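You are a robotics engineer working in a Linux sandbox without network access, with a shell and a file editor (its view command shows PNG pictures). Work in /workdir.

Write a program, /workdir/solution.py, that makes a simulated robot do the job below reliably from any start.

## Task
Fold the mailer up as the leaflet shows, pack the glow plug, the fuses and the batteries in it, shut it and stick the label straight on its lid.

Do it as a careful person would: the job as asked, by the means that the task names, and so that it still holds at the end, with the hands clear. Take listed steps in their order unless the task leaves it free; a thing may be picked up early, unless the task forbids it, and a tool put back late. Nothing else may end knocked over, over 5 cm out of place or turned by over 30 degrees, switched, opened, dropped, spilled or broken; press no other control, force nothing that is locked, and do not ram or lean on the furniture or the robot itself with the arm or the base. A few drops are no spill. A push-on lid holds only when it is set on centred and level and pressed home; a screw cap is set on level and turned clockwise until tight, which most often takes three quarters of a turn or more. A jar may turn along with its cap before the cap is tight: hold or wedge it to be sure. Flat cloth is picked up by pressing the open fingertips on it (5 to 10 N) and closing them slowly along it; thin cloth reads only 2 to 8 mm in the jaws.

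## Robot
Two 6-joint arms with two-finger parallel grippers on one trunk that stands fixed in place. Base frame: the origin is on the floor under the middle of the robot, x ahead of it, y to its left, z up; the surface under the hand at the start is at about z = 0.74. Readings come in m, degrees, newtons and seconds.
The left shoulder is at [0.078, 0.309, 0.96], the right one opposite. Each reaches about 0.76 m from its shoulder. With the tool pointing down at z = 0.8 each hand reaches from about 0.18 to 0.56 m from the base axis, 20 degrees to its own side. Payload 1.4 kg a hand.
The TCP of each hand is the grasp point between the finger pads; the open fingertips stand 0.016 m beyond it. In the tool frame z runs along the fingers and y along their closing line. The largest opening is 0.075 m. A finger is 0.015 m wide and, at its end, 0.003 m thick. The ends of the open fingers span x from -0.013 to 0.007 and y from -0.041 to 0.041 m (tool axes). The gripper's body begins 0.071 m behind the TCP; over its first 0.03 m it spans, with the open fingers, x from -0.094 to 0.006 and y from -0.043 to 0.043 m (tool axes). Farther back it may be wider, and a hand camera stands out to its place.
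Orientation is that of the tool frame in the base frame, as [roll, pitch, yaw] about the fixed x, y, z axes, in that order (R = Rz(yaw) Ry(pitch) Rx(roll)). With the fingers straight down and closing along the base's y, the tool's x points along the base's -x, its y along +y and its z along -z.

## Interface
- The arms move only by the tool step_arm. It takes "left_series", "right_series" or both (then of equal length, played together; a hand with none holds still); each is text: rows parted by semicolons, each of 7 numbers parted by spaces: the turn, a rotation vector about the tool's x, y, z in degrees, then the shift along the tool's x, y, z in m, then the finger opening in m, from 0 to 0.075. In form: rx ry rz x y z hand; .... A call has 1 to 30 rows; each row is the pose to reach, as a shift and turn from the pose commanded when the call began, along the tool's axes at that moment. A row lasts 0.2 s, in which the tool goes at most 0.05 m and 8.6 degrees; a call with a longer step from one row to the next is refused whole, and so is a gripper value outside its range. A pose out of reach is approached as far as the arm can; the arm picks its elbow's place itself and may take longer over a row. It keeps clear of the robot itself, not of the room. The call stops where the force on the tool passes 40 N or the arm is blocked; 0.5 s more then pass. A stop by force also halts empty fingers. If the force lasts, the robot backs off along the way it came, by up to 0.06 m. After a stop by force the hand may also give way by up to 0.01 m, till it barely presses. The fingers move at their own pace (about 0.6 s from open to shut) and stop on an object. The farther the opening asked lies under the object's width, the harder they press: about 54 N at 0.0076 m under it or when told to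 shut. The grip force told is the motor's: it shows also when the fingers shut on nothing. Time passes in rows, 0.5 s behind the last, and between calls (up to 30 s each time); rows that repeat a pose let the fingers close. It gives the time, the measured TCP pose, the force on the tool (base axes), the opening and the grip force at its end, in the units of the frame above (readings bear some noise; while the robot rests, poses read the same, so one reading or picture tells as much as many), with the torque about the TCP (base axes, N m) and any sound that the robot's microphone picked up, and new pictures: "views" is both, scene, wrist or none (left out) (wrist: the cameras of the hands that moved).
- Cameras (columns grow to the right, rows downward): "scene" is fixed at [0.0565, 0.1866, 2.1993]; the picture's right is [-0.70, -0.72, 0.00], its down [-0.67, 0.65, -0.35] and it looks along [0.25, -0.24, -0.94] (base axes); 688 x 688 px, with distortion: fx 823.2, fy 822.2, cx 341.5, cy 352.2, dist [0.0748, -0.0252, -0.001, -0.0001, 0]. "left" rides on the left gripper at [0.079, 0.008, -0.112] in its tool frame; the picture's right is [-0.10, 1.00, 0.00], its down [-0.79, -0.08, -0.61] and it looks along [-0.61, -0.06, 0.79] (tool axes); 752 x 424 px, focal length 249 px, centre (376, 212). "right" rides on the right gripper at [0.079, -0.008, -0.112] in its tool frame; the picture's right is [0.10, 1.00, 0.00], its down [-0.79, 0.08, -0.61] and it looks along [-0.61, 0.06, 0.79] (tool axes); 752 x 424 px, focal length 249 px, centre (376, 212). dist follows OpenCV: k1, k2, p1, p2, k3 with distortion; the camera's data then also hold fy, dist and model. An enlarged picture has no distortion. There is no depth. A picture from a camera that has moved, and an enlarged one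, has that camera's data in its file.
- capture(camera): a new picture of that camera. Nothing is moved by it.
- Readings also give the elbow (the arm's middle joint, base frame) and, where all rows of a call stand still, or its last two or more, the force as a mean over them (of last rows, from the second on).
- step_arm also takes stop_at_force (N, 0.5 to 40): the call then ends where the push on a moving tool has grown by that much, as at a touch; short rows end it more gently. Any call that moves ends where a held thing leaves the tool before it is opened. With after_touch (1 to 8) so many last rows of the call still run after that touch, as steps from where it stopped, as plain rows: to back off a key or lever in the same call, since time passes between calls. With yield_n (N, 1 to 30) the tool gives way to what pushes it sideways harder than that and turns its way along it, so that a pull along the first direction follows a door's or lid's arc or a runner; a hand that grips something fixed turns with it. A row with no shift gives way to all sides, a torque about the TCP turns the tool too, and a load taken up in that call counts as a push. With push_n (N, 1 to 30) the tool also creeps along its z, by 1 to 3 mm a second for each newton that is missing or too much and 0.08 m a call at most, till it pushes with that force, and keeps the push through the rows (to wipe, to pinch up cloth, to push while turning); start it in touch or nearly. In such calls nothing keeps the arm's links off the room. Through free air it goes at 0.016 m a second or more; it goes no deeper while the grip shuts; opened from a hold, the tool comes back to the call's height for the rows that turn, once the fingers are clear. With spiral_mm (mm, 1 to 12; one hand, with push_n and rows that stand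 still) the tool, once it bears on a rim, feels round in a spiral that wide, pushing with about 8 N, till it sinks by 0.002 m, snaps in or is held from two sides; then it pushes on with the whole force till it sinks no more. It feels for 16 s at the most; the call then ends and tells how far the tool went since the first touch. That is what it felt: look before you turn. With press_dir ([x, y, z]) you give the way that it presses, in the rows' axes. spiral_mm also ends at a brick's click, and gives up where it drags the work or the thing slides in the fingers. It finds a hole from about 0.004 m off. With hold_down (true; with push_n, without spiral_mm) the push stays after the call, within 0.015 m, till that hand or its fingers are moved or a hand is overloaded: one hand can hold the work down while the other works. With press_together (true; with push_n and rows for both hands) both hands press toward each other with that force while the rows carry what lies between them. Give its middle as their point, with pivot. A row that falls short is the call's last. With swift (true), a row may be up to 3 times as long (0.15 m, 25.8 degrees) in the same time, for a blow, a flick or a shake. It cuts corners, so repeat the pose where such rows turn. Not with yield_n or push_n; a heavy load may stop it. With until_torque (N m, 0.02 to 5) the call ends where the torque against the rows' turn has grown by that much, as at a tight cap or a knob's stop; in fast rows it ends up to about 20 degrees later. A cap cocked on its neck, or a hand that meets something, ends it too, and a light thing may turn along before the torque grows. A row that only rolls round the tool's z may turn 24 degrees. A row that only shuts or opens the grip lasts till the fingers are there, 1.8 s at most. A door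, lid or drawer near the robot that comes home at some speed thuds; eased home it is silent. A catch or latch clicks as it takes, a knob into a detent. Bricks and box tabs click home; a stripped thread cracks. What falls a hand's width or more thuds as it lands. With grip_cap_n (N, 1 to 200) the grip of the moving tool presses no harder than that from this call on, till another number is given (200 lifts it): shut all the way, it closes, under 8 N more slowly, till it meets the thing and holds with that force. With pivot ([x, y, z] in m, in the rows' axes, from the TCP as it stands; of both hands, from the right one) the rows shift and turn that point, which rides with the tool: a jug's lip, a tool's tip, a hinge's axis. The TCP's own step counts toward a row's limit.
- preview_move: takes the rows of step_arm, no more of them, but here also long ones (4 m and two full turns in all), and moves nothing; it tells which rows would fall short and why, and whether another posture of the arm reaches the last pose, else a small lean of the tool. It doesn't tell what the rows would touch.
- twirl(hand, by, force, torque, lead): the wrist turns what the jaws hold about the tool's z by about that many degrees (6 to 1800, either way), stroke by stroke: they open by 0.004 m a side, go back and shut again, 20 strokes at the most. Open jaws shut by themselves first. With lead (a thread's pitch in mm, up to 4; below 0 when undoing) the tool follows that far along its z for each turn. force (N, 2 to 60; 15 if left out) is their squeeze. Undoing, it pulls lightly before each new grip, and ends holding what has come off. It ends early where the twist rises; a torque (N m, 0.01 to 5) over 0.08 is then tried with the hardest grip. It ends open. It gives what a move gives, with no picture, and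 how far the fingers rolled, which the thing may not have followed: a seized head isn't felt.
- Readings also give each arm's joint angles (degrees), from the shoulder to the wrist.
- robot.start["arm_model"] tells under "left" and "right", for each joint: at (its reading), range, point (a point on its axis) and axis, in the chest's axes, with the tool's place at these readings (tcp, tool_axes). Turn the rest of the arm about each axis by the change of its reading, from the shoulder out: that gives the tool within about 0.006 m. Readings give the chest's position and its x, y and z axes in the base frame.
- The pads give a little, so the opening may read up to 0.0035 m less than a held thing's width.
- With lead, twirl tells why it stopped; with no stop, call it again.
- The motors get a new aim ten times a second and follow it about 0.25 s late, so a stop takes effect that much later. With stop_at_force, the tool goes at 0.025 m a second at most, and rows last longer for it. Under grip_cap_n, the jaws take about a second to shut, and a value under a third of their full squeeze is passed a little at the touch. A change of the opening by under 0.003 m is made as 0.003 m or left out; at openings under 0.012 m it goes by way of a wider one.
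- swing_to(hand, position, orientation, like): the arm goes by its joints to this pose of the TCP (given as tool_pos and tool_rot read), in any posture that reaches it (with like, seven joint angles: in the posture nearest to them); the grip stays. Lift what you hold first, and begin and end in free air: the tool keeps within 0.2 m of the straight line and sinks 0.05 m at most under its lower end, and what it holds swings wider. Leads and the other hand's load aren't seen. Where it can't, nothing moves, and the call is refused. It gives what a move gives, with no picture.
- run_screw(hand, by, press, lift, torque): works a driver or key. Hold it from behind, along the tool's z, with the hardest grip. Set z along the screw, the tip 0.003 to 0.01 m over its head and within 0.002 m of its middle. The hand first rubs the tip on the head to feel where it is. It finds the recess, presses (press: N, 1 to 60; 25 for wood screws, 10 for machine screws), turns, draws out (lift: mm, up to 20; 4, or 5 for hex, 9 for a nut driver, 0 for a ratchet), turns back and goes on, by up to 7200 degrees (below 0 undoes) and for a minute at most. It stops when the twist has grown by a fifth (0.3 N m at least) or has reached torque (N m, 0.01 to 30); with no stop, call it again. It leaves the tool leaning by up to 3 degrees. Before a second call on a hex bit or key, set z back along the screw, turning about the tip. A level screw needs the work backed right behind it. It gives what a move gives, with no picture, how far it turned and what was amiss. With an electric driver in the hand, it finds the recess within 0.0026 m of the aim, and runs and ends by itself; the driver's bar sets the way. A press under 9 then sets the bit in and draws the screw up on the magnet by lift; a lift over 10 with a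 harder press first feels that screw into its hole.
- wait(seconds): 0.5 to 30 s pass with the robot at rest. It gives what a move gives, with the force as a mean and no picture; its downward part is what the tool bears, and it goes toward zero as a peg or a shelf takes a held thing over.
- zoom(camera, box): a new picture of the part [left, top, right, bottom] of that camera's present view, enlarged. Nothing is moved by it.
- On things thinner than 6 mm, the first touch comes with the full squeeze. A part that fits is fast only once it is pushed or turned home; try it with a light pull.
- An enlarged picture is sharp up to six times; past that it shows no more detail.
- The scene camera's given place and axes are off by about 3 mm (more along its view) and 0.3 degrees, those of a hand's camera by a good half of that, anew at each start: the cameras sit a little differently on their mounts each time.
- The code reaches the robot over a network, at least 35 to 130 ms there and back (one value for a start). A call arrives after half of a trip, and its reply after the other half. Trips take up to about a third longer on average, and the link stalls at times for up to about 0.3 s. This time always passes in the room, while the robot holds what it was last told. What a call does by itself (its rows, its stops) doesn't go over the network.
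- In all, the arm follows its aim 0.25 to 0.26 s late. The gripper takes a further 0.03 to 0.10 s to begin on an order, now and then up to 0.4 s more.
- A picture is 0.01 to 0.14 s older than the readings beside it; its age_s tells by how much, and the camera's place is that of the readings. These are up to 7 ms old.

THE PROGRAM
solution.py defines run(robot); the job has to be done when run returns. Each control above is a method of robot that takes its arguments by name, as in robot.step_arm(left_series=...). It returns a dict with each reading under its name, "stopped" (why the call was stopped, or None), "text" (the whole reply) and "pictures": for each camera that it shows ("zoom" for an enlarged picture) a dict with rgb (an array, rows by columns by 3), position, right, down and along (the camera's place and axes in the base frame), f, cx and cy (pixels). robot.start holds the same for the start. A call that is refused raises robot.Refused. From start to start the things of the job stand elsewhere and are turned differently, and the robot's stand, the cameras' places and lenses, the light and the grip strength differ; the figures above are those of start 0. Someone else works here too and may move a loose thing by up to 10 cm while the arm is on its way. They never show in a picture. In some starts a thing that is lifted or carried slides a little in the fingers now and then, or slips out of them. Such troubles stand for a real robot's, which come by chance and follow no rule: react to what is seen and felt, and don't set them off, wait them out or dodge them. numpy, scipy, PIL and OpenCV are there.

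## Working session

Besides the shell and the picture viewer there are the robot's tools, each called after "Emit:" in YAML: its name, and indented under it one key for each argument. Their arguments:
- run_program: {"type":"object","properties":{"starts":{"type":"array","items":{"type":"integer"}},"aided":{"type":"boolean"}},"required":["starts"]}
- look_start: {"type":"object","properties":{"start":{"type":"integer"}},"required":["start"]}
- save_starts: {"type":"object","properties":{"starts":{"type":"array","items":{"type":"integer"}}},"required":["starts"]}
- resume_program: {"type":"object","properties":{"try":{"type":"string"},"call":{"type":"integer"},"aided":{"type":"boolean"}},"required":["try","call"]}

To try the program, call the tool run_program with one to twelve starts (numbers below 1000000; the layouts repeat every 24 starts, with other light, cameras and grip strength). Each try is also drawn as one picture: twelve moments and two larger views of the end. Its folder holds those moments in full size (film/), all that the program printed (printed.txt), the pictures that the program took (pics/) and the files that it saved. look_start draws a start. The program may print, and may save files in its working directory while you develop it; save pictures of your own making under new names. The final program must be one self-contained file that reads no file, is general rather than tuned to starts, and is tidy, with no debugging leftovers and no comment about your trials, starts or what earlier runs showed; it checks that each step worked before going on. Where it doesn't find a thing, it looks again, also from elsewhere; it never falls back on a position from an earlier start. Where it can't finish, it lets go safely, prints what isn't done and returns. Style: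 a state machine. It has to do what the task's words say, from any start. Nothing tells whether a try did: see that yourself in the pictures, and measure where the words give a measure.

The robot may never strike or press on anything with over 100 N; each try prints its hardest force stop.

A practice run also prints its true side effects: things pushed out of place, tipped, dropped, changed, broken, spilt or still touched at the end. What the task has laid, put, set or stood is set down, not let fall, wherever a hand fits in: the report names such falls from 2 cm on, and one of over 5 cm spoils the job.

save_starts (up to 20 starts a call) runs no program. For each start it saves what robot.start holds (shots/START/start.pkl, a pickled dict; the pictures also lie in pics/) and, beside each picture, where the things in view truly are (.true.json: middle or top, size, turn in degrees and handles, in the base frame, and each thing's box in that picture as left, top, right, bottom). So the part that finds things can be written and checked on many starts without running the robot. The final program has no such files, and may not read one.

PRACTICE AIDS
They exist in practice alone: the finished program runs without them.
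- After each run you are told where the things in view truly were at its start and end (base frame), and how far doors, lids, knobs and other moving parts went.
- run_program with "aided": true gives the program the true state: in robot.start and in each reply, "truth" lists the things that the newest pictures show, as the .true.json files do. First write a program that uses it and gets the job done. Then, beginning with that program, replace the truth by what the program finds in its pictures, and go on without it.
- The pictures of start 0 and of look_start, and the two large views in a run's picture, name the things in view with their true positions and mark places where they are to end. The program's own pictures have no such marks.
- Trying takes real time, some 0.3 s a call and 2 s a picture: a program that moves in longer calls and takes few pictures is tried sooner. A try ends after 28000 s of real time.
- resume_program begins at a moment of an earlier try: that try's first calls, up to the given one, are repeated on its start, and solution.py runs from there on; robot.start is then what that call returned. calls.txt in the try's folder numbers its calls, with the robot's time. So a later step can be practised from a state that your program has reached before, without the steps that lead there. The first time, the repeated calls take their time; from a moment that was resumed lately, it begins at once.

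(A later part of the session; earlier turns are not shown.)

```bash
cd /workdir; cat src/38_moves.py
```

```text
# ---------------------------------------------------------------- where fingers meet the card

CARD = 2 * HALF
WALL = 61       # the height of a double wall
LID = 60.5      # the height of the shut lid
ELASTIC = 16    # a crease bent by less than this springs back all the way
WALLS = ('front', 'back')
SIDES = {1: 'right', -1: 'left'}
KEPT = 0.55     # the share of a deep bend that stays
MIDDLE = pose([0, 40, 0])       # the flat mailer turns in the least room about this point
LIFTED = 6      # from this angle on, fingers get under a panel's edge
UPRIGHT = 64    # a wall, an ear or a wing that stays at this angle is folded


def on_edge(panel, angles, x, R, overlap):
    """Shut fingers that bear on a panel's free edge from outside and reach past it by the overlap."""
    F, away = panel_frames(angles)[panel], AWAY[panel]
    edge = away * (OUTLINE[panel] @ away[:2]).max() + abs(np.cross(away, UP)) * x
    along, normal = F[:3, :3] @ away, F[:3, 2]
    inward = -R[:, 1] * np.sign(R[:, 1] @ away)
    face = unit(np.cross(np.cross(away, UP), inward))
    face = unit(face * -np.sign(face @ R[:, 2]) + 0.17 * inward)
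    tip = apply(F, edge - UP * HALF) - overlap * (face if face @ normal > 0 else along)
    return pose(tip - 3 * inward, R)


def on_face(panel, angles, spot, R):
    """Shut fingers that bear on a panel's outer face, with their tips behind a spot on it."""
    F = panel_frames(angles)[panel]
    points = SHUT_FINGERS @ R.T @ F[:3, :3] + [*spot, 0]
    depth = points[outside(OUTLINE[panel], points) < 0, 2].max() + HALF
    return pose(apply(F, [*spot, -depth]), R)


class Bend:
    """The way of a hand that bends a crease.

    place(angles) gives the hand's pose. panel is the one that it pushes: across, and inward to its crease.
    give tells how far other creases yield meanwhile.
    """

    def __init__(self, angles, crease, panel, place, push, inward=0.0, give=None):
        self.rest, self.crease, self.panel, self.place = dict(angles), crease, panel, place
        self.push, self.inward, self.give = push, inward, give or {}
        self.start = angles[crease]
        self.shift, self.outward, self.easing = np.zeros(3), 0.0, (45, 75)

    def load(self, angle):
        return np.clip((angle - self.start) / ELASTIC, 0, 1)

    def angles(self, angle):
        given = {name: self.rest[name] + give * self.load(angle) for name, give in self.give.items()}
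        return {**self.rest, **given, self.crease: angle}

    def pose(self, angle):
        return shifted(self.place(self.angles(angle)), self.shift)

    def opening(self, angle):
        return 0

    def directions(self, angle):
        """Along the pushed panel, away from its crease, and across it."""
        F = panel_frames(self.angles(angle))[self.panel]
        return F[:3, :3] @ AWAY[self.panel], F[:3, 2]

    def aside(self, angle):
        """The level direction in which the fingers come off the card."""
        along, across = self.directions(angle)
        upright_crease = self.panel.endswith(('ear', 'wing'))
        return heading(bearing(-across)) if upright_crease else AWAY[self.panel]

    def force(self, angle):
        along, across = self.directions(angle)
        return across * self.push * self.load(angle) + along * (self.outward - np.interp(angle, self.easing, [self.inward, 0]))

    def left_at(self, angle):
        """The angle that the crease keeps after it was bent to this one."""
        return max(self.start, KEPT * angle - np.interp(angle, [20, 130], [8, 0]))

    def outcome(self, angle):
        """The angles that all creases concerned keep."""
        given = {name: self.rest[name] + max(0, give - ELASTIC) for name, give in self.give.items()}
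        return {**given, self.crease: self.left_at(angle)}


def room_under(panel, angles, R):
    """How far fingers can reach past a panel's edge before they meet the table."""
    return max(0, on_edge(panel, angles, 0, R, 0)[2, 3] - standing(R, 0, 0)[2, 3])


def edge_bend(angles, crease, panel, x, R, overlap, push, inward, give=None):
    """A bend by a free edge, with as much of the overlap as there is room for."""
    overlap = min(overlap, room_under(panel, angles, R) / -R[2, 2])
    return Bend(angles, crease, panel, lambda bent: on_edge(panel, bent, x, R, overlap), push, inward, give)


def leaning(forward, outward, sign):
    """With the lid away from the robot: a hand that leans back from the lid, and out to the side of that sign."""
    return attitude(-90, (-90, forward), (90 - 90 * sign, outward))


def ear_bend(angles, ear):
    sign = AWAY[ear][0]

    def place(bent):
        angle = bent[ear]
        if 'front' in ear:
            R = leaning(np.interp(angle, [0, 150], [5, 25]), np.interp(angle, [0, 150], [20, 10]), sign)
            return on_face(ear, bent, (sign * 128, -84), R)
        R = leaning(np.interp(angle, [15, 85, 150], [0, 38, 45]), np.interp(angle, [70, 150], [45, 12]), sign)
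        return on_face(ear, bent, (sign * 125, 80), R)

    return Bend(angles, ear, ear, place, 1.8)


def wing_bend(angles, wing):
    sign = AWAY[wing][0]

    def place(bent):
        angle = bent[wing]
        bent['lid'] += 3 * cos(angle) * min(1, (angle - angles[wing]) / ELASTIC)
        return on_face(wing, bent, (sign * 116, 174), leaning(np.interp(angle, [15, 85, 155], [0, 35, 48]), 50, sign))

    return Bend(angles, wing, wing, place, 1.0)


def on_base(sign):
    return standing(leaning(32, 12, sign), sign * 35, -2, CARD)


def on_wall(sign):
    return standing(leaning(28, 35, sign), sign * 89, -12, WALL)


def on_front(angles, camera, x, lean):
    """Fingers astride the front wall."""
    R = attitude(camera, (camera, lean), (-90, 90 - min(angles['front'], 90)))
    return pose(apply(panel_frames(angles)['front'], [x * cos(camera), -88, 0]), R)


def on_corner(angles, sign, lean, opening, panel):
    """Fingers astride the flap's crease, with the front one on the flap or the back one on the lid."""
    R = attitude(90 - 90 * sign, (90 - 90 * sign, 18), (-90, lean))
    way = 1 if panel == 'flap' else -1
    spot = apply(panel_frames(angles)[panel], (sign * 15, 224.3 + 30 * way, -HALF))
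    return pose(spot + R[:, 1] * np.sign(R[1, 1]) * way * opening / 2 - R[:, 2] * 2, R)


def on_flap(angles, sign):
    """Fingers that take the flap by its faces."""
    R = attitude(90 - 90 * sign, (90 - 90 * sign, 20), (-90, angles['back'] + angles['lid'] + angles['flap'] - 90))
    return pose(apply(panel_frames(angles)['flap'], (sign * 25, 236, 0)), R)


def between(stages, step=12):
    """Rows of numbers that lead from each stage to the next, without the first."""
    stages = np.array(stages, float)
    return [a + t * (b - a) for a, b in zip(stages, stages[1:])
            for t in np.linspace(0, 1, int(abs(b - a).max() / step) + 2)[1:]]


def on_ears(angles, sign, reach=35):
    """Open fingers whose slanting edges lie across the ears at one side, this far out: their pose and opening."""
    frames, side = panel_frames(angles), SIDES[sign]
    x, y = sign * (90 + reach), np.interp(reach, [28, 52.5], [111, 97])
    front, back = apply(frames[side + ' front ear'], (x, -y, 0)), apply(frames[side + ' back ear'], (x, y, 0))
    R = attitude(90 + 90 * sign, (90 - 90 * sign, 50))
    return pose((front + back) / 2 + R @ [14, 0, 8], R), back[1] - front[1] - 9


def double_wall(sign):
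    """The angles of a side that is rolled in."""
    return {SIDES[sign] + part: angle for part, angle in ((' outer', 90), (' top', 88), (' inner', 92), (' front ear', 90), (' back ear', 90))}


class Roll(Bend):
    """Raises a side wall and rolls its inner wall down: first with shut fingers, then between the two.

    Its angle is the outer wall's up to 90, and goes on with the turn of the inner wall.
    """

    def __init__(self, angles, side):
        super().__init__(angles, side + ' outer', side + ' inner', None, 1.7, 1.0)
        self.top, self.sign = side + ' top', AWAY[self.panel][0]
        turned = angles[self.top] + angles[self.panel]
        self.begun = 105 + turned if turned > 65 else 0      # the angle to which an earlier roll has left it
        self.room = min(12, (room_under(self.panel, angles, leaning(28, 37, self.sign)) - 4) / cos(40))

    def angles(self, angle):
        turned = max(self.rest[self.top] + self.rest[self.panel] + 15 * self.load(angle), angle - 90)
        top = min(turned * 0.65, 85)
        return {**self.rest, self.crease: min(angle, 90), self.top: top, self.panel: turned - top}

    def grasp(self, angle):
        """The hand's pose and opening."""
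        if angle < self.begun:
            T, opening = self.grasp(self.begun)
            frames = [panel_frames(self.angles(stage))[self.crease] for stage in (angle, self.begun)]
            return frames[0] @ inv(frames[1]) @ T, opening
        lean = np.interp(angle, [90, 180, 240], [30, 13, -7])
        R = leaning(31, lean, self.sign)
        outward = R[:, 1] * np.sign(R[0, 1]) * self.sign
        upper = on_edge(self.panel, self.angles(angle), 0, R, np.interp(angle, [45, 90], [self.room, 12]))
        upper = shifted(upper, -outward * np.interp(angle, [150, 225], [0, 3]))
        wall = 93.2 + HALF + np.interp(angle, [135, 190, 245], [30, 16, 4])
        opening = 72 if angle < 135 else np.clip((wall - self.sign * upper[0, 3]) / cos(lean), 14, 72)
        return shifted(upper, outward * opening / 2), opening

    def pose(self, angle):
        return self.grasp(angle)[0]

    def opening(self, angle):
        return self.grasp(angle)[1]

    def force(self, angle):
        wall = -AWAY[self.panel] * np.interp(angle, [200, 270], [0, 2])
        return super().force(angle) * np.interp(angle, [120, 160, 225, 260], [1, 2, 2, 0]) + wall

    def outcome(self, angle):
        return double_wall(self.sign)


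def has_handle(angles):
    """Whether the mailer can be taken by its front wall."""
    return angles['front'] > 45 > angles['lid']


def flat_spots(angles):
    """Where fingertips can bear on the mailer to drag it."""
    if angles['lid'] > 45:
        return [(0, 0, LID)]
    spots = {'base': (0, 0), 'lid': (0, 168), 'left inner': (-186, 0), 'right inner': (186, 0), 'flap': (0, 248), 'front': (0, -84)}
    frames = panel_frames(angles)
    return [(*spot, CARD) for panel, spot in spots.items() if apply(frames[panel], (*spot, 0))[2] < 9]


# ---------------------------------------------------------------- the order of the folds

class Move:
    """A bend up to a goal, by the right hand (sign 1) or the left one (-1), and where the other hand holds the mailer.

    keys are poses that the hands pass, each with its hand's sign.
    """

    def __init__(self, sign, bend, goal, held, holding='press'):
        self.sign, self.bend, self.goal, self.held, self.holding = sign, bend, goal, held, holding
        self.name = 'bending the %s to %d degrees' % (bend.crease, goal)
        poses = [bend.pose(angle) for angle in np.linspace(bend.start, goal, 4)]
        beside = shifted(poses[0], bend.aside(bend.start) * (12 + bend.opening(bend.start) / 2))
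        self.keys = [(sign, T) for T in poses + [beside, shifted(beside, UP * 80)]] + [(-sign, held), (-sign, raised(held, 85))]


def raised(T, height):
    return shifted(T, UP * max(0, height - T[2, 3]))


def wall_move(angles, side):
    """The next move that stands the back and the front wall up, with the lid to the left (side 1) or the right (-1)."""
    x, camera = -35 * side, 90 + 90 * side
    if any(angles[name] > 40 for name in PANELS if name.endswith('ear')):
        return None
    if angles['back'] < 30 and angles['flap'] < LIFTED:
        bend = edge_bend(angles, 'flap', 'flap', x, attitude(camera, (90, 1)), 0, 6, 14)
        return Move(-side, bend, 42, standing(attitude(camera, (-90, 28)), x, 165, CARD))
    lean, y = (35, 35) if angles['back'] < 30 else (10, 13)
    by_the_back = standing(attitude(camera, (90, lean)), x, y, CARD)
    if angles['front'] < LIFTED:
        return Move(side, edge_bend(angles, 'front', 'front', x, attitude(camera, (-90, 1)), 0, 6.5, 14), 40, by_the_back)
    if angles['back'] < 60 and angles['front'] < 45:
        bend = edge_bend(angles, 'back', 'flap', 1.5 * x, attitude(camera, (90, 35)), 22, 1.3, 0.7, {'lid': 12, 'flap': 4})
        return Move(-side, bend, 131, standing(attitude(camera, (-90, 50)), 0, -35, CARD))
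    if angles['front'] < 55:
        return Move(side, edge_bend(angles, 'front', 'front', x, attitude(camera, (-90, 45)), 16, 5, 2), 142, by_the_back)
    return None


def rolled(angles, sign):
    return sum(angles[SIDES[sign] + part] for part in (' outer', ' top', ' inner')) > 255


def ear_move(angles):
    """The next move that folds an ear in, with the lid away from the robot."""
    for sign, side in SIDES.items():
        for ear in (side + ' back ear', side + ' front ear'):
            if angles[ear] < UPRIGHT and angles[side + ' outer'] < 25:
                return Move(sign, ear_bend(angles, ear), 150, on_wall(-sign) if rolled(angles, -sign) else on_base(-sign))
    return None


def side_move(angles):
    """The next move that raises a side and rolls it into a double wall."""
    for sign, side in SIDES.items():
        if rolled(angles, sign):
            continue
        outer, top, inner = (side + part for part in (' outer', ' top', ' inner'))
        room = room_under(inner, angles, leaning(0, 0, sign))
        held = on_wall(-sign) if rolled(angles, -sign) else on_base(-sign)
        if room < 4:
            bend = edge_bend(angles, outer, inner, 0, leaning(0, 1, sign), 0, 2.5, 13, {top: 30, inner: 16})
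            bend.easing = (2, 25)
            return Move(sign, bend, 17, held)
        if room < 55 and angles[outer] < 45:
            bend = edge_bend(angles, outer, inner, 0, leaning(0, 25, sign), min(room - 2, 14), 1.7, 2, {top: 12, inner: 16})
            return Move(sign, bend, 70, held)
        if rolled(angles, -sign):
            return Move(sign, Roll(angles, side), 250, held)
        return Move(sign, Roll(angles, side), 250, on_ears(angles, -sign)[0], 'clamp')
    return None


def wing_move(angles):
    """The next move that folds a wing of the lid, while the other hand pinches the front wall."""
    for sign, side in SIDES.items():
        if angles[side + ' wing'] < UPRIGHT:
            return Move(sign, wing_bend(angles, side + ' wing'), 168, on_front(angles, 90 + 90 * sign, 40, 25), 'pinch')
    return None


def rehearse(angles, next_move):
    """All moves that follow from these angles, and the angles in the end."""
    moves = []
    while move := next_move(angles):
        moves.append(move)
        angles = {**angles, **move.bend.outcome(move.goal)}
    return moves, angles
```

```bash
cd /workdir; head -c 29000 src/40_skills.py
```

```text
# ---------------------------------------------------------------- skills

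HOLD = 24       # the force with which a hand holds the mailer down
DRAG = 10       # that with which a fingertip bears on what it drags
PACE = 2


def shelf_distance(X):
    """How near points come to the shelf that the robot's arms stand on."""
    return np.max([X[:, 0] - 155, abs(X[:, 1]) - 425, X[:, 2] - 170], 0).min()


def apart(X, Y):
    return cKDTree(X).query(Y)[0].min()


def longest(tracks):
    """Of hands, each with a track, the first with the longest one."""
    arm, track = max(tracks, key=lambda entry: len(entry[1]))
    if len(track) < 2:
        raise Trouble('the mailer is out of reach')
    return arm, track


class Worker:
    """The movements that the job is made of. Poses are given in the mailer's frame."""

    def __init__(self, robot):
        self.rig = Rig(robot)
        self.left, self.right = self.rig.arms['left'], self.rig.arms['right']
        self.hand = {1: self.right, -1: self.left}
        self.mailer = Tracker(self.rig)
        self.angles = self.mailer.angles
        self.cartons, self.label = goods(), Label()
        self.things = self.cartons + [self.label]
        self.near, self.far = 330, 625      # from where to where ahead of the robot the table is known to be free

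    def at(self, T):
        return self.mailer.M @ T

    def way(self, v):
        return self.mailer.M[:3, :3] @ v

    def where(self, arm):
        return inv(self.mailer.M) @ arm.true_pose()

    @staticmethod
    def up(arm, height):
        """The path on which a hand eases off and rises to a height."""
        path = Path(arm).by(NO_FORCE, rows=1 + int(np.linalg.norm(arm.force) > 8))
        rise = height - path.pose[2, 3]
        return path.by(UP * rise) if rise > 3 else path

    def room(self, X, but=None):
        """How near points come to the robot's own shelf or the things on the table."""
        things = [thing.distance(X).min() for thing in self.things if thing.T is not None and thing is not but]
        return min([shelf_distance(X)] + things)

    def clearance(self, arm, poses, shape=None, but=None):
        """How near a hand in these poses comes to the mailer or to anything else."""
        X = np.vstack([arm.body(T, shape) for T in poses])
        return min(self.room(X, but), card_distance(self.angles, apply(inv(self.mailer.M), X)))

    def other(self, arm):
        return self.left if arm is self.right else self.right

    def nearest_first(self):
        return (self.left, self.right) if self.mailer.M[1, 3] > 0 else (self.right, self.left)

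    def route(self, arm, T, height=80, alone=True):
        """A path that rises to a height and goes on to a pose of the base frame, by a detour where it must."""
        other = self.other(arm).body(self.other(arm).true_pose())

        def room(poses):
            hands = [apart(arm.body(step), other) - 14 for step in poses if alone]
            return min([self.clearance(arm, poses)] + hands)

        start = self.up(arm, height).pose
        enough = min(22, room([start, T]) - 3)
        detours = [np.zeros(3), UP * 70, self.way([0, -110, 0]), np.array([-70, 0, 30]), np.array([-110, 0, 90]), np.array([0, 90 * arm.side, 20])]
        ways = [(shifted(start, a), shifted(T, b)) for a in detours for b in detours]
        paths = []
        for A, B in sorted(ways, key=lambda w: gap(start, w[0])[0] + gap(*w)[0] + gap(w[1], T)[0]):
            path = self.up(arm, height).grip(0)
            first = len(path.rows) - 1
            if all(max(gap(start, step)) <= 1 or arm.posture(step) is not None for step in (A, B, T)):
                for step in (A, B, T):
                    if max(gap(path.pose, step)) > 1.5:
                        path.swing(step)
                paths.append((room([arm.forward(row[0]) for row in path.rows[first:]]), path))
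                if paths[-1][0] >= enough:
                    break
        if not paths:
            raise Trouble('the %s hand cannot reach its place' % arm.name)
        return max(paths, key=lambda entry: entry[0])[1]

    def go(self, *goals, height=80, **options):
        """Takes hands to poses of the base frame. One waits for the other as long as it takes to keep them apart."""
        paths = [self.route(arm, T, height, len(goals) == 1) for arm, T in goals]
        if len(paths) == 2:
            tracks = [[path.arm.body(path.arm.forward(row[0])) for row in path.rows] for path in paths]

            def merit(delay):
                n = max(map(len, tracks)) + abs(delay)
                rows = [np.clip(np.arange(n) - max(0, way * delay), 0, len(track) - 1) for track, way in zip(tracks, (1, -1))]
                return min(45, *[apart(tracks[0][i], tracks[1][j]) for i, j in zip(*rows)]) - abs(delay) / 10

            delay = max((0, 4, -4, 9, -9, len(tracks[1]), -len(tracks[0])), key=merit)
            paths[delay < 0].rows[:0] = paths[delay < 0].rows[:1] * abs(delay)
        self.rig.play(*paths, **options)
        for arm, T in goals:
            if arm.slack or gap(arm.true_pose(), T)[0] > 25:
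                LOG('RESYNC', arm.name, arm.slack, (arm.true_pose() - T)[:3, 3])
                self.rig.swing_to(arm, arm.aim - arm.offset)

    def park(self, *arms):
        """Takes hands out to their own sides, from where their cameras overlook the mailer."""
        y = np.clip(self.mailer.M[1, 3], -100, 140)
        self.go(*[(arm, pose([300, y + 305 * arm.side, 190], attitude(130 * arm.side, (150 * arm.side, 12)))) for arm in arms])

    def look(self):
        """Checks the mailer's place and creases with the hands' cameras."""
        if not self.mailer.observe(*map(self.rig.picture, HANDS)):
            raise Trouble('the mailer is not to be seen')

    def approach(self, height, *goals, **options):
        """Takes hands to this height above their places and looks; again if the mailer has been moved."""
        for _ in range(3):
            before = self.mailer.M
            self.go(*[(arm, self.at(raised(T, height))) for arm, T in goals], height=max(height, 80), **options)
            self.look()
            if max(gap(before, self.mailer.M)) < 15:
                return
        raise Trouble('the mailer does not lie still')

    def hold(self, arm, T, force, against=NO_FORCE):
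        """A hand comes down on the card and presses."""
        T = self.at(T)
        against = self.way(against)
        self.rig.play(Path(arm).grip(0).to(shifted(T, UP * 10), rows=3).to(T, -UP * 3).to(T, (against - UP * force) / 2))
        if abs(arm.true_pose()[2, 3] - T[2, 3]) > 14:
            raise Trouble('the %s hand did not come down on the card' % arm.name)
        excess = np.clip(arm.felt[2] - force / 2, -4, 10)
        self.rig.play(Path(arm).to(T, against - UP * (force - excess), rows=2))
        REP('hold', arm)

    def pinch(self, arm, T, depth=45, force=30):
        """Takes a panel between the fingers."""
        self.rig.play(Path(arm).grip(30).to(self.at(shifted(T, -T[:3, 2] * depth)), rows=2).to(self.at(T), step=15))
        self.rig.settle(arm, self.at(T), 2.5)
        self.rig.play(Path(arm).grip(0).dwell(3), grip_cap_n=force)
        REP('pinched', arm)
        if arm.width < 1:
            raise Trouble('the fingers missed the card')

    def unpinch(self, arm):
        path = Path(arm).to(arm.true_pose(), rows=2).grip(30).dwell(3)
        self.rig.play(path.by(-path.pose[:3, 2] * 60), grip_cap_n=200)

    def clamp(self, arm, sign):
        """Draws the ears at one side together, which stands the front and the back wall upright."""
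        bias = 0
        for _ in range(5):
            walls = np.array([self.angles[name] for name in WALLS])
            reach = next((r for r in range(35, 45) if on_ears(self.angles, sign, r)[1] < OPEN), 45)
            path = Path(arm)
            for t in np.r_[0, 0, np.linspace(0, 1, 9)]:
                T, opening = on_ears({**self.angles, **dict(zip(WALLS, walls + t * (94 - walls)))}, sign, reach)
                above = not path.rows
                path.grip(opening).to(self.at(shifted(T, [0, bias, 10 * above])), -UP * min(14, 1.5 * len(path.rows)), rows=1 + 2 * above)
            self.rig.play(path.dwell())
            REP('clamped', arm)
            self.mailer.expect({name: 88 for name in WALLS}, UNSURE)
            self.look()
            front, back = (self.angles[name] for name in WALLS)
            if min(front, back) > 85:
                return
            bias += np.clip(0.25 * (front - back), -2.5, 2.5)
            self.rig.play(self.up(arm, 80))
            self.mailer.expect({name: min(self.angles[name], 76) for name in WALLS}, 6)
            self.look()
        raise Trouble('the front and the back wall do not come upright')

    def withdraw(self, height, *arms):
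        self.rig.play(*[self.up(arm, height) for arm in arms])
        self.look()

    def touch(self, move):
        """One hand holds the mailer, and the other comes against the card where the bend begins."""
        arm, holder, bend = self.hand[move.sign], self.hand[-move.sign], move.bend
        touch, aside = bend.pose(bend.start), bend.aside(bend.start)
        beside = shifted(touch, aside * 12)
        above = shifted(beside, -touch[:3, 2] * 55)
        if move.holding == 'pinch':
            self.go((arm, self.at(pose([move.sign * 170, 0, 170], leaning(0, 45, move.sign)))))
            self.approach(90, (holder, move.held))
            self.pinch(holder, move.held)
            self.rig.play(Path(holder).to(holder.true_pose(), -UP * 14, rows=2))
            self.approach(80, (arm, above))
        elif move.holding == 'clamp':
            self.approach(90, (holder, move.held), (arm, above))
            self.clamp(holder, -move.sign)
        else:
            self.approach(80, (holder, move.held), (arm, above))
            self.hold(holder, move.held, np.clip(10 * bend.push + bend.inward, 19, HOLD), aside * min(6, 2 + bend.inward))
        self.mailer.expect({name: self.angles[name] for name in bend.outcome(bend.start)}, 5)
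        self.mailer.expect({bend.crease: bend.start}, UNSURE)
        height = touch[2, 3] - standing(touch[:3, :3], 0, 0)[2, 3]
        down = -UP * np.interp(height, [0, 3], [3.5 if bend.inward > 3 else 1, 0])
        path = Path(arm).grip(bend.opening(bend.start)).to(self.at(above)).to(self.at(blend(above, beside, 0.75))).to(self.at(beside), down, rows=2)
        self.rig.play(path.to(self.at(touch), down - self.way(aside) * bend.inward, rows=3).dwell())
        error = self.where(arm)[:3, 3] - touch[:3, 3]
        LOG('touch', bend.crease, error, 'F', self.mailer.M[:3, :3].T @ arm.felt)
        if bend.inward > 3:
            bend.shift = np.clip(error, -6, 6)

    def follow(self, arm, bend, start, goal):
        path = Path(arm)
        for angle in np.linspace(start, goal, int((goal - start) / 11) + 2)[1:]:
            path.grip(bend.opening(angle)).to(self.at(bend.pose(angle)), self.way(bend.force(angle)), 10 if bend.inward > 3 else 30)
        return path

    def stroke(self, arm, bend, goal):
        """Bends a crease towards the goal, harder while the fingers lag behind, and tells the angle reached."""
        angles = np.arange(bend.start, goal + 30)
        places = np.array([bend.pose(angle)[:3, 3] for angle in angles])
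        marks = [bend.start] + [mark for mark in (60, 100, 125) if bend.start + 20 < mark < goal - 12] + [goal] * 4
        for start, mark in zip(marks, marks[1:]):
            self.rig.play(self.follow(arm, bend, start, mark))
            here = self.where(arm)[:3, 3]
            misses = np.linalg.norm(places - here, axis=1)
            reached = angles[misses.argmin()]
            REP('   stroke %.0f/%.0f off %.0f push %.1f out %.1f' % (reached, mark, misses.min(), bend.push, bend.outward), arm)
            if misses.min() > 32 or reached > goal - 2 - bend.inward / 2:
                break
            along, across = bend.directions(reached)
            bend.push += np.clip(0.2 * (bend.pose(mark)[:3, 3] - here) @ across, -1, 2)
            if reached > 50:
                bend.outward += np.clip(0.2 * (places[misses.argmin()] - here) @ along, -1, 1.5)
        return reached

    def release(self, arm, bend, angle):
        """The fingers go back with the card until it stays, and get clear of it."""
        path, rest = Path(arm), bend.left_at(angle)
        for step in np.linspace(angle, rest, int((angle - rest) / 15) + 2)[1:]:
            path.to(self.at(shifted(bend.pose(step), bend.aside(step) * 12 * (bend.inward > 3))))
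        self.mailer.expect(bend.outcome(angle), 6)
        self.rig.play(path.by(self.way(bend.aside(rest)) * 12).by(-path.pose[:3, 2] * 55))

    def fold(self, move):
        """Bends a crease past the angle at which it is to stay, lets it set, and looks at it."""
        arm, holder = self.hand[move.sign], self.hand[-move.sign]
        self.touch(move)
        reached = self.stroke(arm, move.bend, move.goal)
        if move.goal > 60:
            self.rig.wait(3)
            REP('   dwell', arm)
        self.release(arm, move.bend, reached)
        if move.holding == 'pinch':
            self.withdraw(90, arm)
            self.unpinch(holder)
        else:
            self.withdraw(90, arm, holder)

    def roll(self, move):
        """Raises a side, rolls it in and draws its tabs into their slots. Tells how many of them clicked."""
        arm, holder, roll = self.hand[move.sign], self.hand[-move.sign], move.bend
        self.touch(move)
        self.rig.play(self.follow(arm, roll, roll.start, move.goal))
        REP('rolled', arm)
        before, here = self.rig.clicks, arm.true_pose()[:3, 3]
        for pinch in (8, 6, 10, 5, 8):
            if self.squeeze(arm, roll.sign, here):
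                self.draw_down(arm, pinch)
            if self.rig.clicks > before:
                break
            self.rig.play(Path(arm).to(arm.true_pose()).grip(arm.width + 6).dwell())
        self.rig.play(Path(arm).to(arm.true_pose(), rows=2).grip(arm.width + 22).dwell(2))
        self.rig.play(self.up(arm, 80 if self.rig.clicks > before else 115), grip_cap_n=200)
        REP('up', arm)
        self.mailer.know(roll.outcome(move.goal), 3 if self.rig.clicks > before else UNSURE)
        self.withdraw(80, holder)
        return self.rig.clicks - before

    def squeeze(self, arm, sign, place):
        """Shuts a double wall, and tells whether it did. The hand rocks outward meanwhile, which lifts the tabs over the base."""
        inward, outward, upright = (pose(place, self.way(leaning(31, lean, sign))) for lean in (-7, 4, 0))
        self.rig.play(Path(arm).to(inward, step=10).grip(0).dwell(2).to(outward, rows=3).dwell().to(upright).dwell(), grip_cap_n=25)
        REP('squeezed', arm)
        return arm.width < 11

    def draw_down(self, arm, pinch):
        """Grips a shut double wall so lightly that the fingers slide down it, and take the inner wall along."""
        self.rig.play(Path(arm).to(arm.true_pose()).grip(arm.width + 4).dwell())
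        self.rig.play(Path(arm).grip(0).dwell(4), grip_cap_n=pinch)
        REP('regripped %d' % pinch, arm)
        self.rig.play(Path(arm).by(-UP * 2, force=-UP * 21, rows=5).dwell())
        REP('slid', arm)

    def seat(self, arm, sign, y):
        """Presses a double wall down by its top, which drives its tabs home."""
        T = standing(leaning(28, 0, sign), sign * 88.5, y, WALL + 1)
        self.approach(85, (arm, T))
        self.hold(arm, T, 18)
        self.rig.play(Path(arm).dwell(3))
        self.withdraw(85, arm)

    def crease_flap(self, arm, holder, sign):
        """Takes the flap between the fingers and turns it over as far as the wrist allows."""
        def grasp(lid, flap):
            return self.at(on_flap({**self.angles, 'lid': lid, 'flap': flap}, sign))

        def through(*stages):
            path = Path(arm)
            for lid, flap in between(stages):
                path.to(grasp(lid, flap))
            return path

        T = on_flap(self.angles, sign)
        self.approach(80, (arm, shifted(T, -T[:3, 2] * 55)), (holder, on_wall(-sign)))
        self.hold(holder, on_wall(-sign), 20)
        start = self.angles['lid'], self.angles['flap']
        self.pinch(arm, on_flap(self.angles, sign), 52)
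        far = next(flap for flap in range(104, 60, -2) if arm.solve(grasp(-14, flap + 4), arm.aim)[1] < 1)
        self.rig.play(through(start, (-14, far)).dwell(2))
        REP('turned %d' % far, arm)
        self.rig.wait(2)
        self.rig.play(through((-14, far), (0, KEPT * far)))
        self.unpinch(arm)
        self.mailer.expect({'flap': KEPT * far, 'lid': 0}, UNSURE)
        self.withdraw(90, holder)

    def astride(self, arm, sign, panel, *stages):
        """The path through stages of lid angle, flap angle, the hand's lean, its opening and its downward push."""
        path = Path(arm)
        for lid, flap, lean, opening, push in between(stages):
            T = on_corner({**self.angles, 'lid': lid, 'flap': flap}, sign, lean, opening, panel)
            path.grip(opening).to(self.at(T), -UP * push)
        return path

    def tuck(self, arm, sign):
        """Pinches the corner of lid and flap, and brings it down so that the flap goes in behind the front wall."""
        self.approach(0, (arm, shifted(on_corner(self.angles, sign, 10, 46, 'flap'), UP * 30)))
        lid, flap = self.angles['lid'], self.angles['flap']
        T = self.at(on_corner(self.angles, sign, 10, 46, 'flap'))
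        self.rig.play(Path(arm).grip(46).to(shifted(T, UP * 15), rows=3))
        self.rig.settle(arm, shifted(T, UP * 15), 2)
        self.rig.play(Path(arm).to(T, -UP, rows=2))
        REP('landed', arm)
        self.rig.play(self.astride(arm, sign, 'flap', (lid, flap, 10, 46, 1), (max(lid, 5), flap + 15, 10, 46, 5), (max(lid, 8), 95, 8, 46, 5),
                                   (max(lid, 14), 118, 3, 44, 5), (max(lid, 24), 120, 0, 36, 5), (max(lid, 30), 132, 5, 26, 3), (45, 132, 20, 26, 2.5),
                                   (72, 130, 45, 26, 2)), grip_cap_n=15)
        REP('over', arm)
        self.rig.play(self.astride(arm, sign, 'lid', (72, 130, 45, 26, 2), (76, 100, 18, 36, 3), (80, 95, 15, 56, 4), (91, 90, 15, 56, 14)).dwell(3), grip_cap_n=200)
        self.rig.play(self.up(arm, 140))
        self.mailer.expect({'lid': 88, 'flap': 90}, UNSURE)
        self.look()

    def passable(self, arm, poses):
        """These poses, up to the first in which a hand cannot work on the mailer."""
        def fits(T):
            return (T[0, 3] > self.near and abs(wrap(bearing(T[:3, 0]) - bearing(arm.points[0] - T[:3, 3]))) < 120
                    and all(arm.posture(step) is not None for step in (T, raised(T, 90))) and self.room(arm.body(T)) > 12)

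        return list(takewhile(fits, poses))

    def trail(self, arm, spot, course):
        """The poses in which a fingertip can follow a spot of the mailer along a course, as far as it can."""
        places, best = [apply(M, spot) for M in course], []
        home = bearing(arm.points[0] - places[0])
        for lean, camera in product((22, 36, 10, 50), (0, 50 * arm.side, -50 * arm.side, 95 * arm.side, -95 * arm.side)):
            poses = [standing(attitude(home + camera, (home, lean)), *place) for place in places]
            if len(best) < len(poses) and self.passable(arm, [poses[len(best)]]) and self.clearance(arm, poses[:1], UPPER_POINTS) > 12:
                best = max(best, self.passable(arm, poses), key=len)
        return best

    def land(self, *tracks):
        """Sets shut fingers down, with care, at the starts of their tracks, and presses."""
        self.rig.play(*[Path(arm).grip(0).to(shifted(track[0], UP * 12), rows=3) for arm, track in tracks])
        for arm, track in tracks:
            self.rig.settle(arm, shifted(track[0], UP * 12), 2)
        self.rig.play(*[Path(arm).to(track[0], -UP * 2).to(track[0], -UP * DRAG, rows=3).dwell() for arm, track in tracks])
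        LOG('landed', *[((arm.true_pose() - track[0])[:3, 3], arm.felt) for arm, track in tracks])

    def haul(self, *tracks, down=0.0):
        """Hands follow their tracks in step, pressing down with this force, and make up for their lag in the end."""
        paths = [Path(arm) for arm, _ in tracks]
        for path, (_, track) in zip(paths, tracks):
            for A, B in zip(track, track[1:]):
                step = (B - A)[:3, 3]
                path.to(B, down * (0.5 * step / max(np.linalg.norm(step), 8) - UP), 45, PACE)
        self.rig.play(*[path.dwell() for path in paths])
        for _ in range(2):
            lags = [(arm, (track[-1] - arm.true_pose())[:3, 3] * [1, 1, 0]) for arm, track in tracks]
            REP('hauling lag %s' % [round(np.linalg.norm(lag)) for _, lag in lags], *[arm for arm, _ in lags])
            if not 5 < max(np.linalg.norm(lag) for _, lag in lags) < 40:
                break
            self.rig.play(*[Path(arm).by(lag, force=arm.force, rows=2).dwell() for arm, lag in lags])

    def lift_off(self, *arms):
        """Hands that have slid something relax where they are, and rise."""
        self.rig.play(*[Path(arm).to(arm.true_pose(), rows=3).by(UP * 80) for arm in arms])

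    def reach_for(self, *tracks):
        """Takes hands above the starts of their tracks. Tells whether the mailer still lies where it did, and the tracks as they now lie."""
        before = self.mailer.M
        self.approach(90, *[(arm, inv(before) @ track[0]) for arm, track in tracks])
        if max(gap(before, self.mailer.M)) > 20:
            return []
        return [(arm, [self.at(inv(before) @ T) for T in track]) for arm, track in tracks]

    def steer(self, course):
        """Takes the mailer by its front wall along a course of poses, as far as one grip reaches."""
        tracks = [(arm, self.passable(arm, [M @ on_front(self.angles, camera, 18, 15) for M in course]))
                  for camera in (0, 180) for arm in self.nearest_first()]
        arm, track = longest(tracks)
        G = inv(course[0]) @ track[0]
        self.park(self.other(arm))
        if self.reach_for((arm, track)):
            self.pinch(arm, G, force=20)
            held, start = shifted(G, (self.where(arm) - G)[:3, 3] * [1, 1, 0]), arm.true_pose()
            self.haul((arm, [M @ held for M in course[:len(track)]]))
            self.mailer.follow(held[:3, 3], arm.true_pose()[:3, 3], turn_of((arm.true_pose() @ inv(start))[:3, :3])[2])
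            self.unpinch(arm)
            self.look()

    def slide(self, course):
        """Slides the mailer along a straight course with a fingertip, as far as it reaches."""
        arm, track = longest((arm, self.trail(arm, spot, course)) for spot in flat_spots(self.angles)[:4] for arm in self.nearest_first())
        self.park(self.other(arm))
        self.drag_mailer((arm, track))

    def swivel(self, course):
        """Turns the mailer along a course with a fingertip of each hand, as far as they reach."""
        def clear(ends):
            lines = [np.linspace(arm.points[0], T[:3, 3], 12)[:, :2] for arm, T in zip(arms, ends)]
            return apart(*lines) > 170 and apart(*[arm.body(T) for arm, T in zip(arms, ends)]) > 60

        arms, options = (self.left, self.right), []
        for pair in product(*[[self.trail(arm, spot, course[:9]) for spot in flat_spots(self.angles)] for arm in arms]):
            steps = list(takewhile(clear, zip(*pair)))
            if len(steps) > 1:
                options.append((len(steps) * gap(*steps[0])[0], steps))
        if not options:
            raise Trouble('the mailer is out of reach')
        self.drag_mailer(*zip(arms, zip(*max(options, key=lambda option: option[0])[1])))

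    def drag_mailer(self, *tracks):
        """Fingertips drag the mailer along their tracks. It slips a little under them."""
        LOG('tracks', *[(arm.name, (inv(self.mailer.M) @ track[0])[:2, 3], track[0][:2, 3], track[-1][:2, 3], len(track), round(bearing(track[0][:3, 0])), round(np.degrees(np.arccos(-track[0][2, 2])))) for arm, track in tracks])
        if tracks := self.reach_for(*tracks):
            self.land(*tracks)
            before = np.array([arm.true_pose()[:3, 3] for arm, _ in tracks])
            self.haul(*tracks, down=DRAG)
            after = before + 0.8 * ([arm.true_pose()[:3, 3] for arm, _ in tracks] - before)
            twist = wrap(bearing(after[-1] - after[0]) - bearing(before[-1] - before[0]))
            self.mailer.follow(apply(inv(self.mailer.M), before.mean(0)), after.mean(0), twist)
            LOG('hauled', self.mailer.x[24:27], true_place())
            self.lift_off(*[arm for arm, _ in tracks])
            self.look()
```

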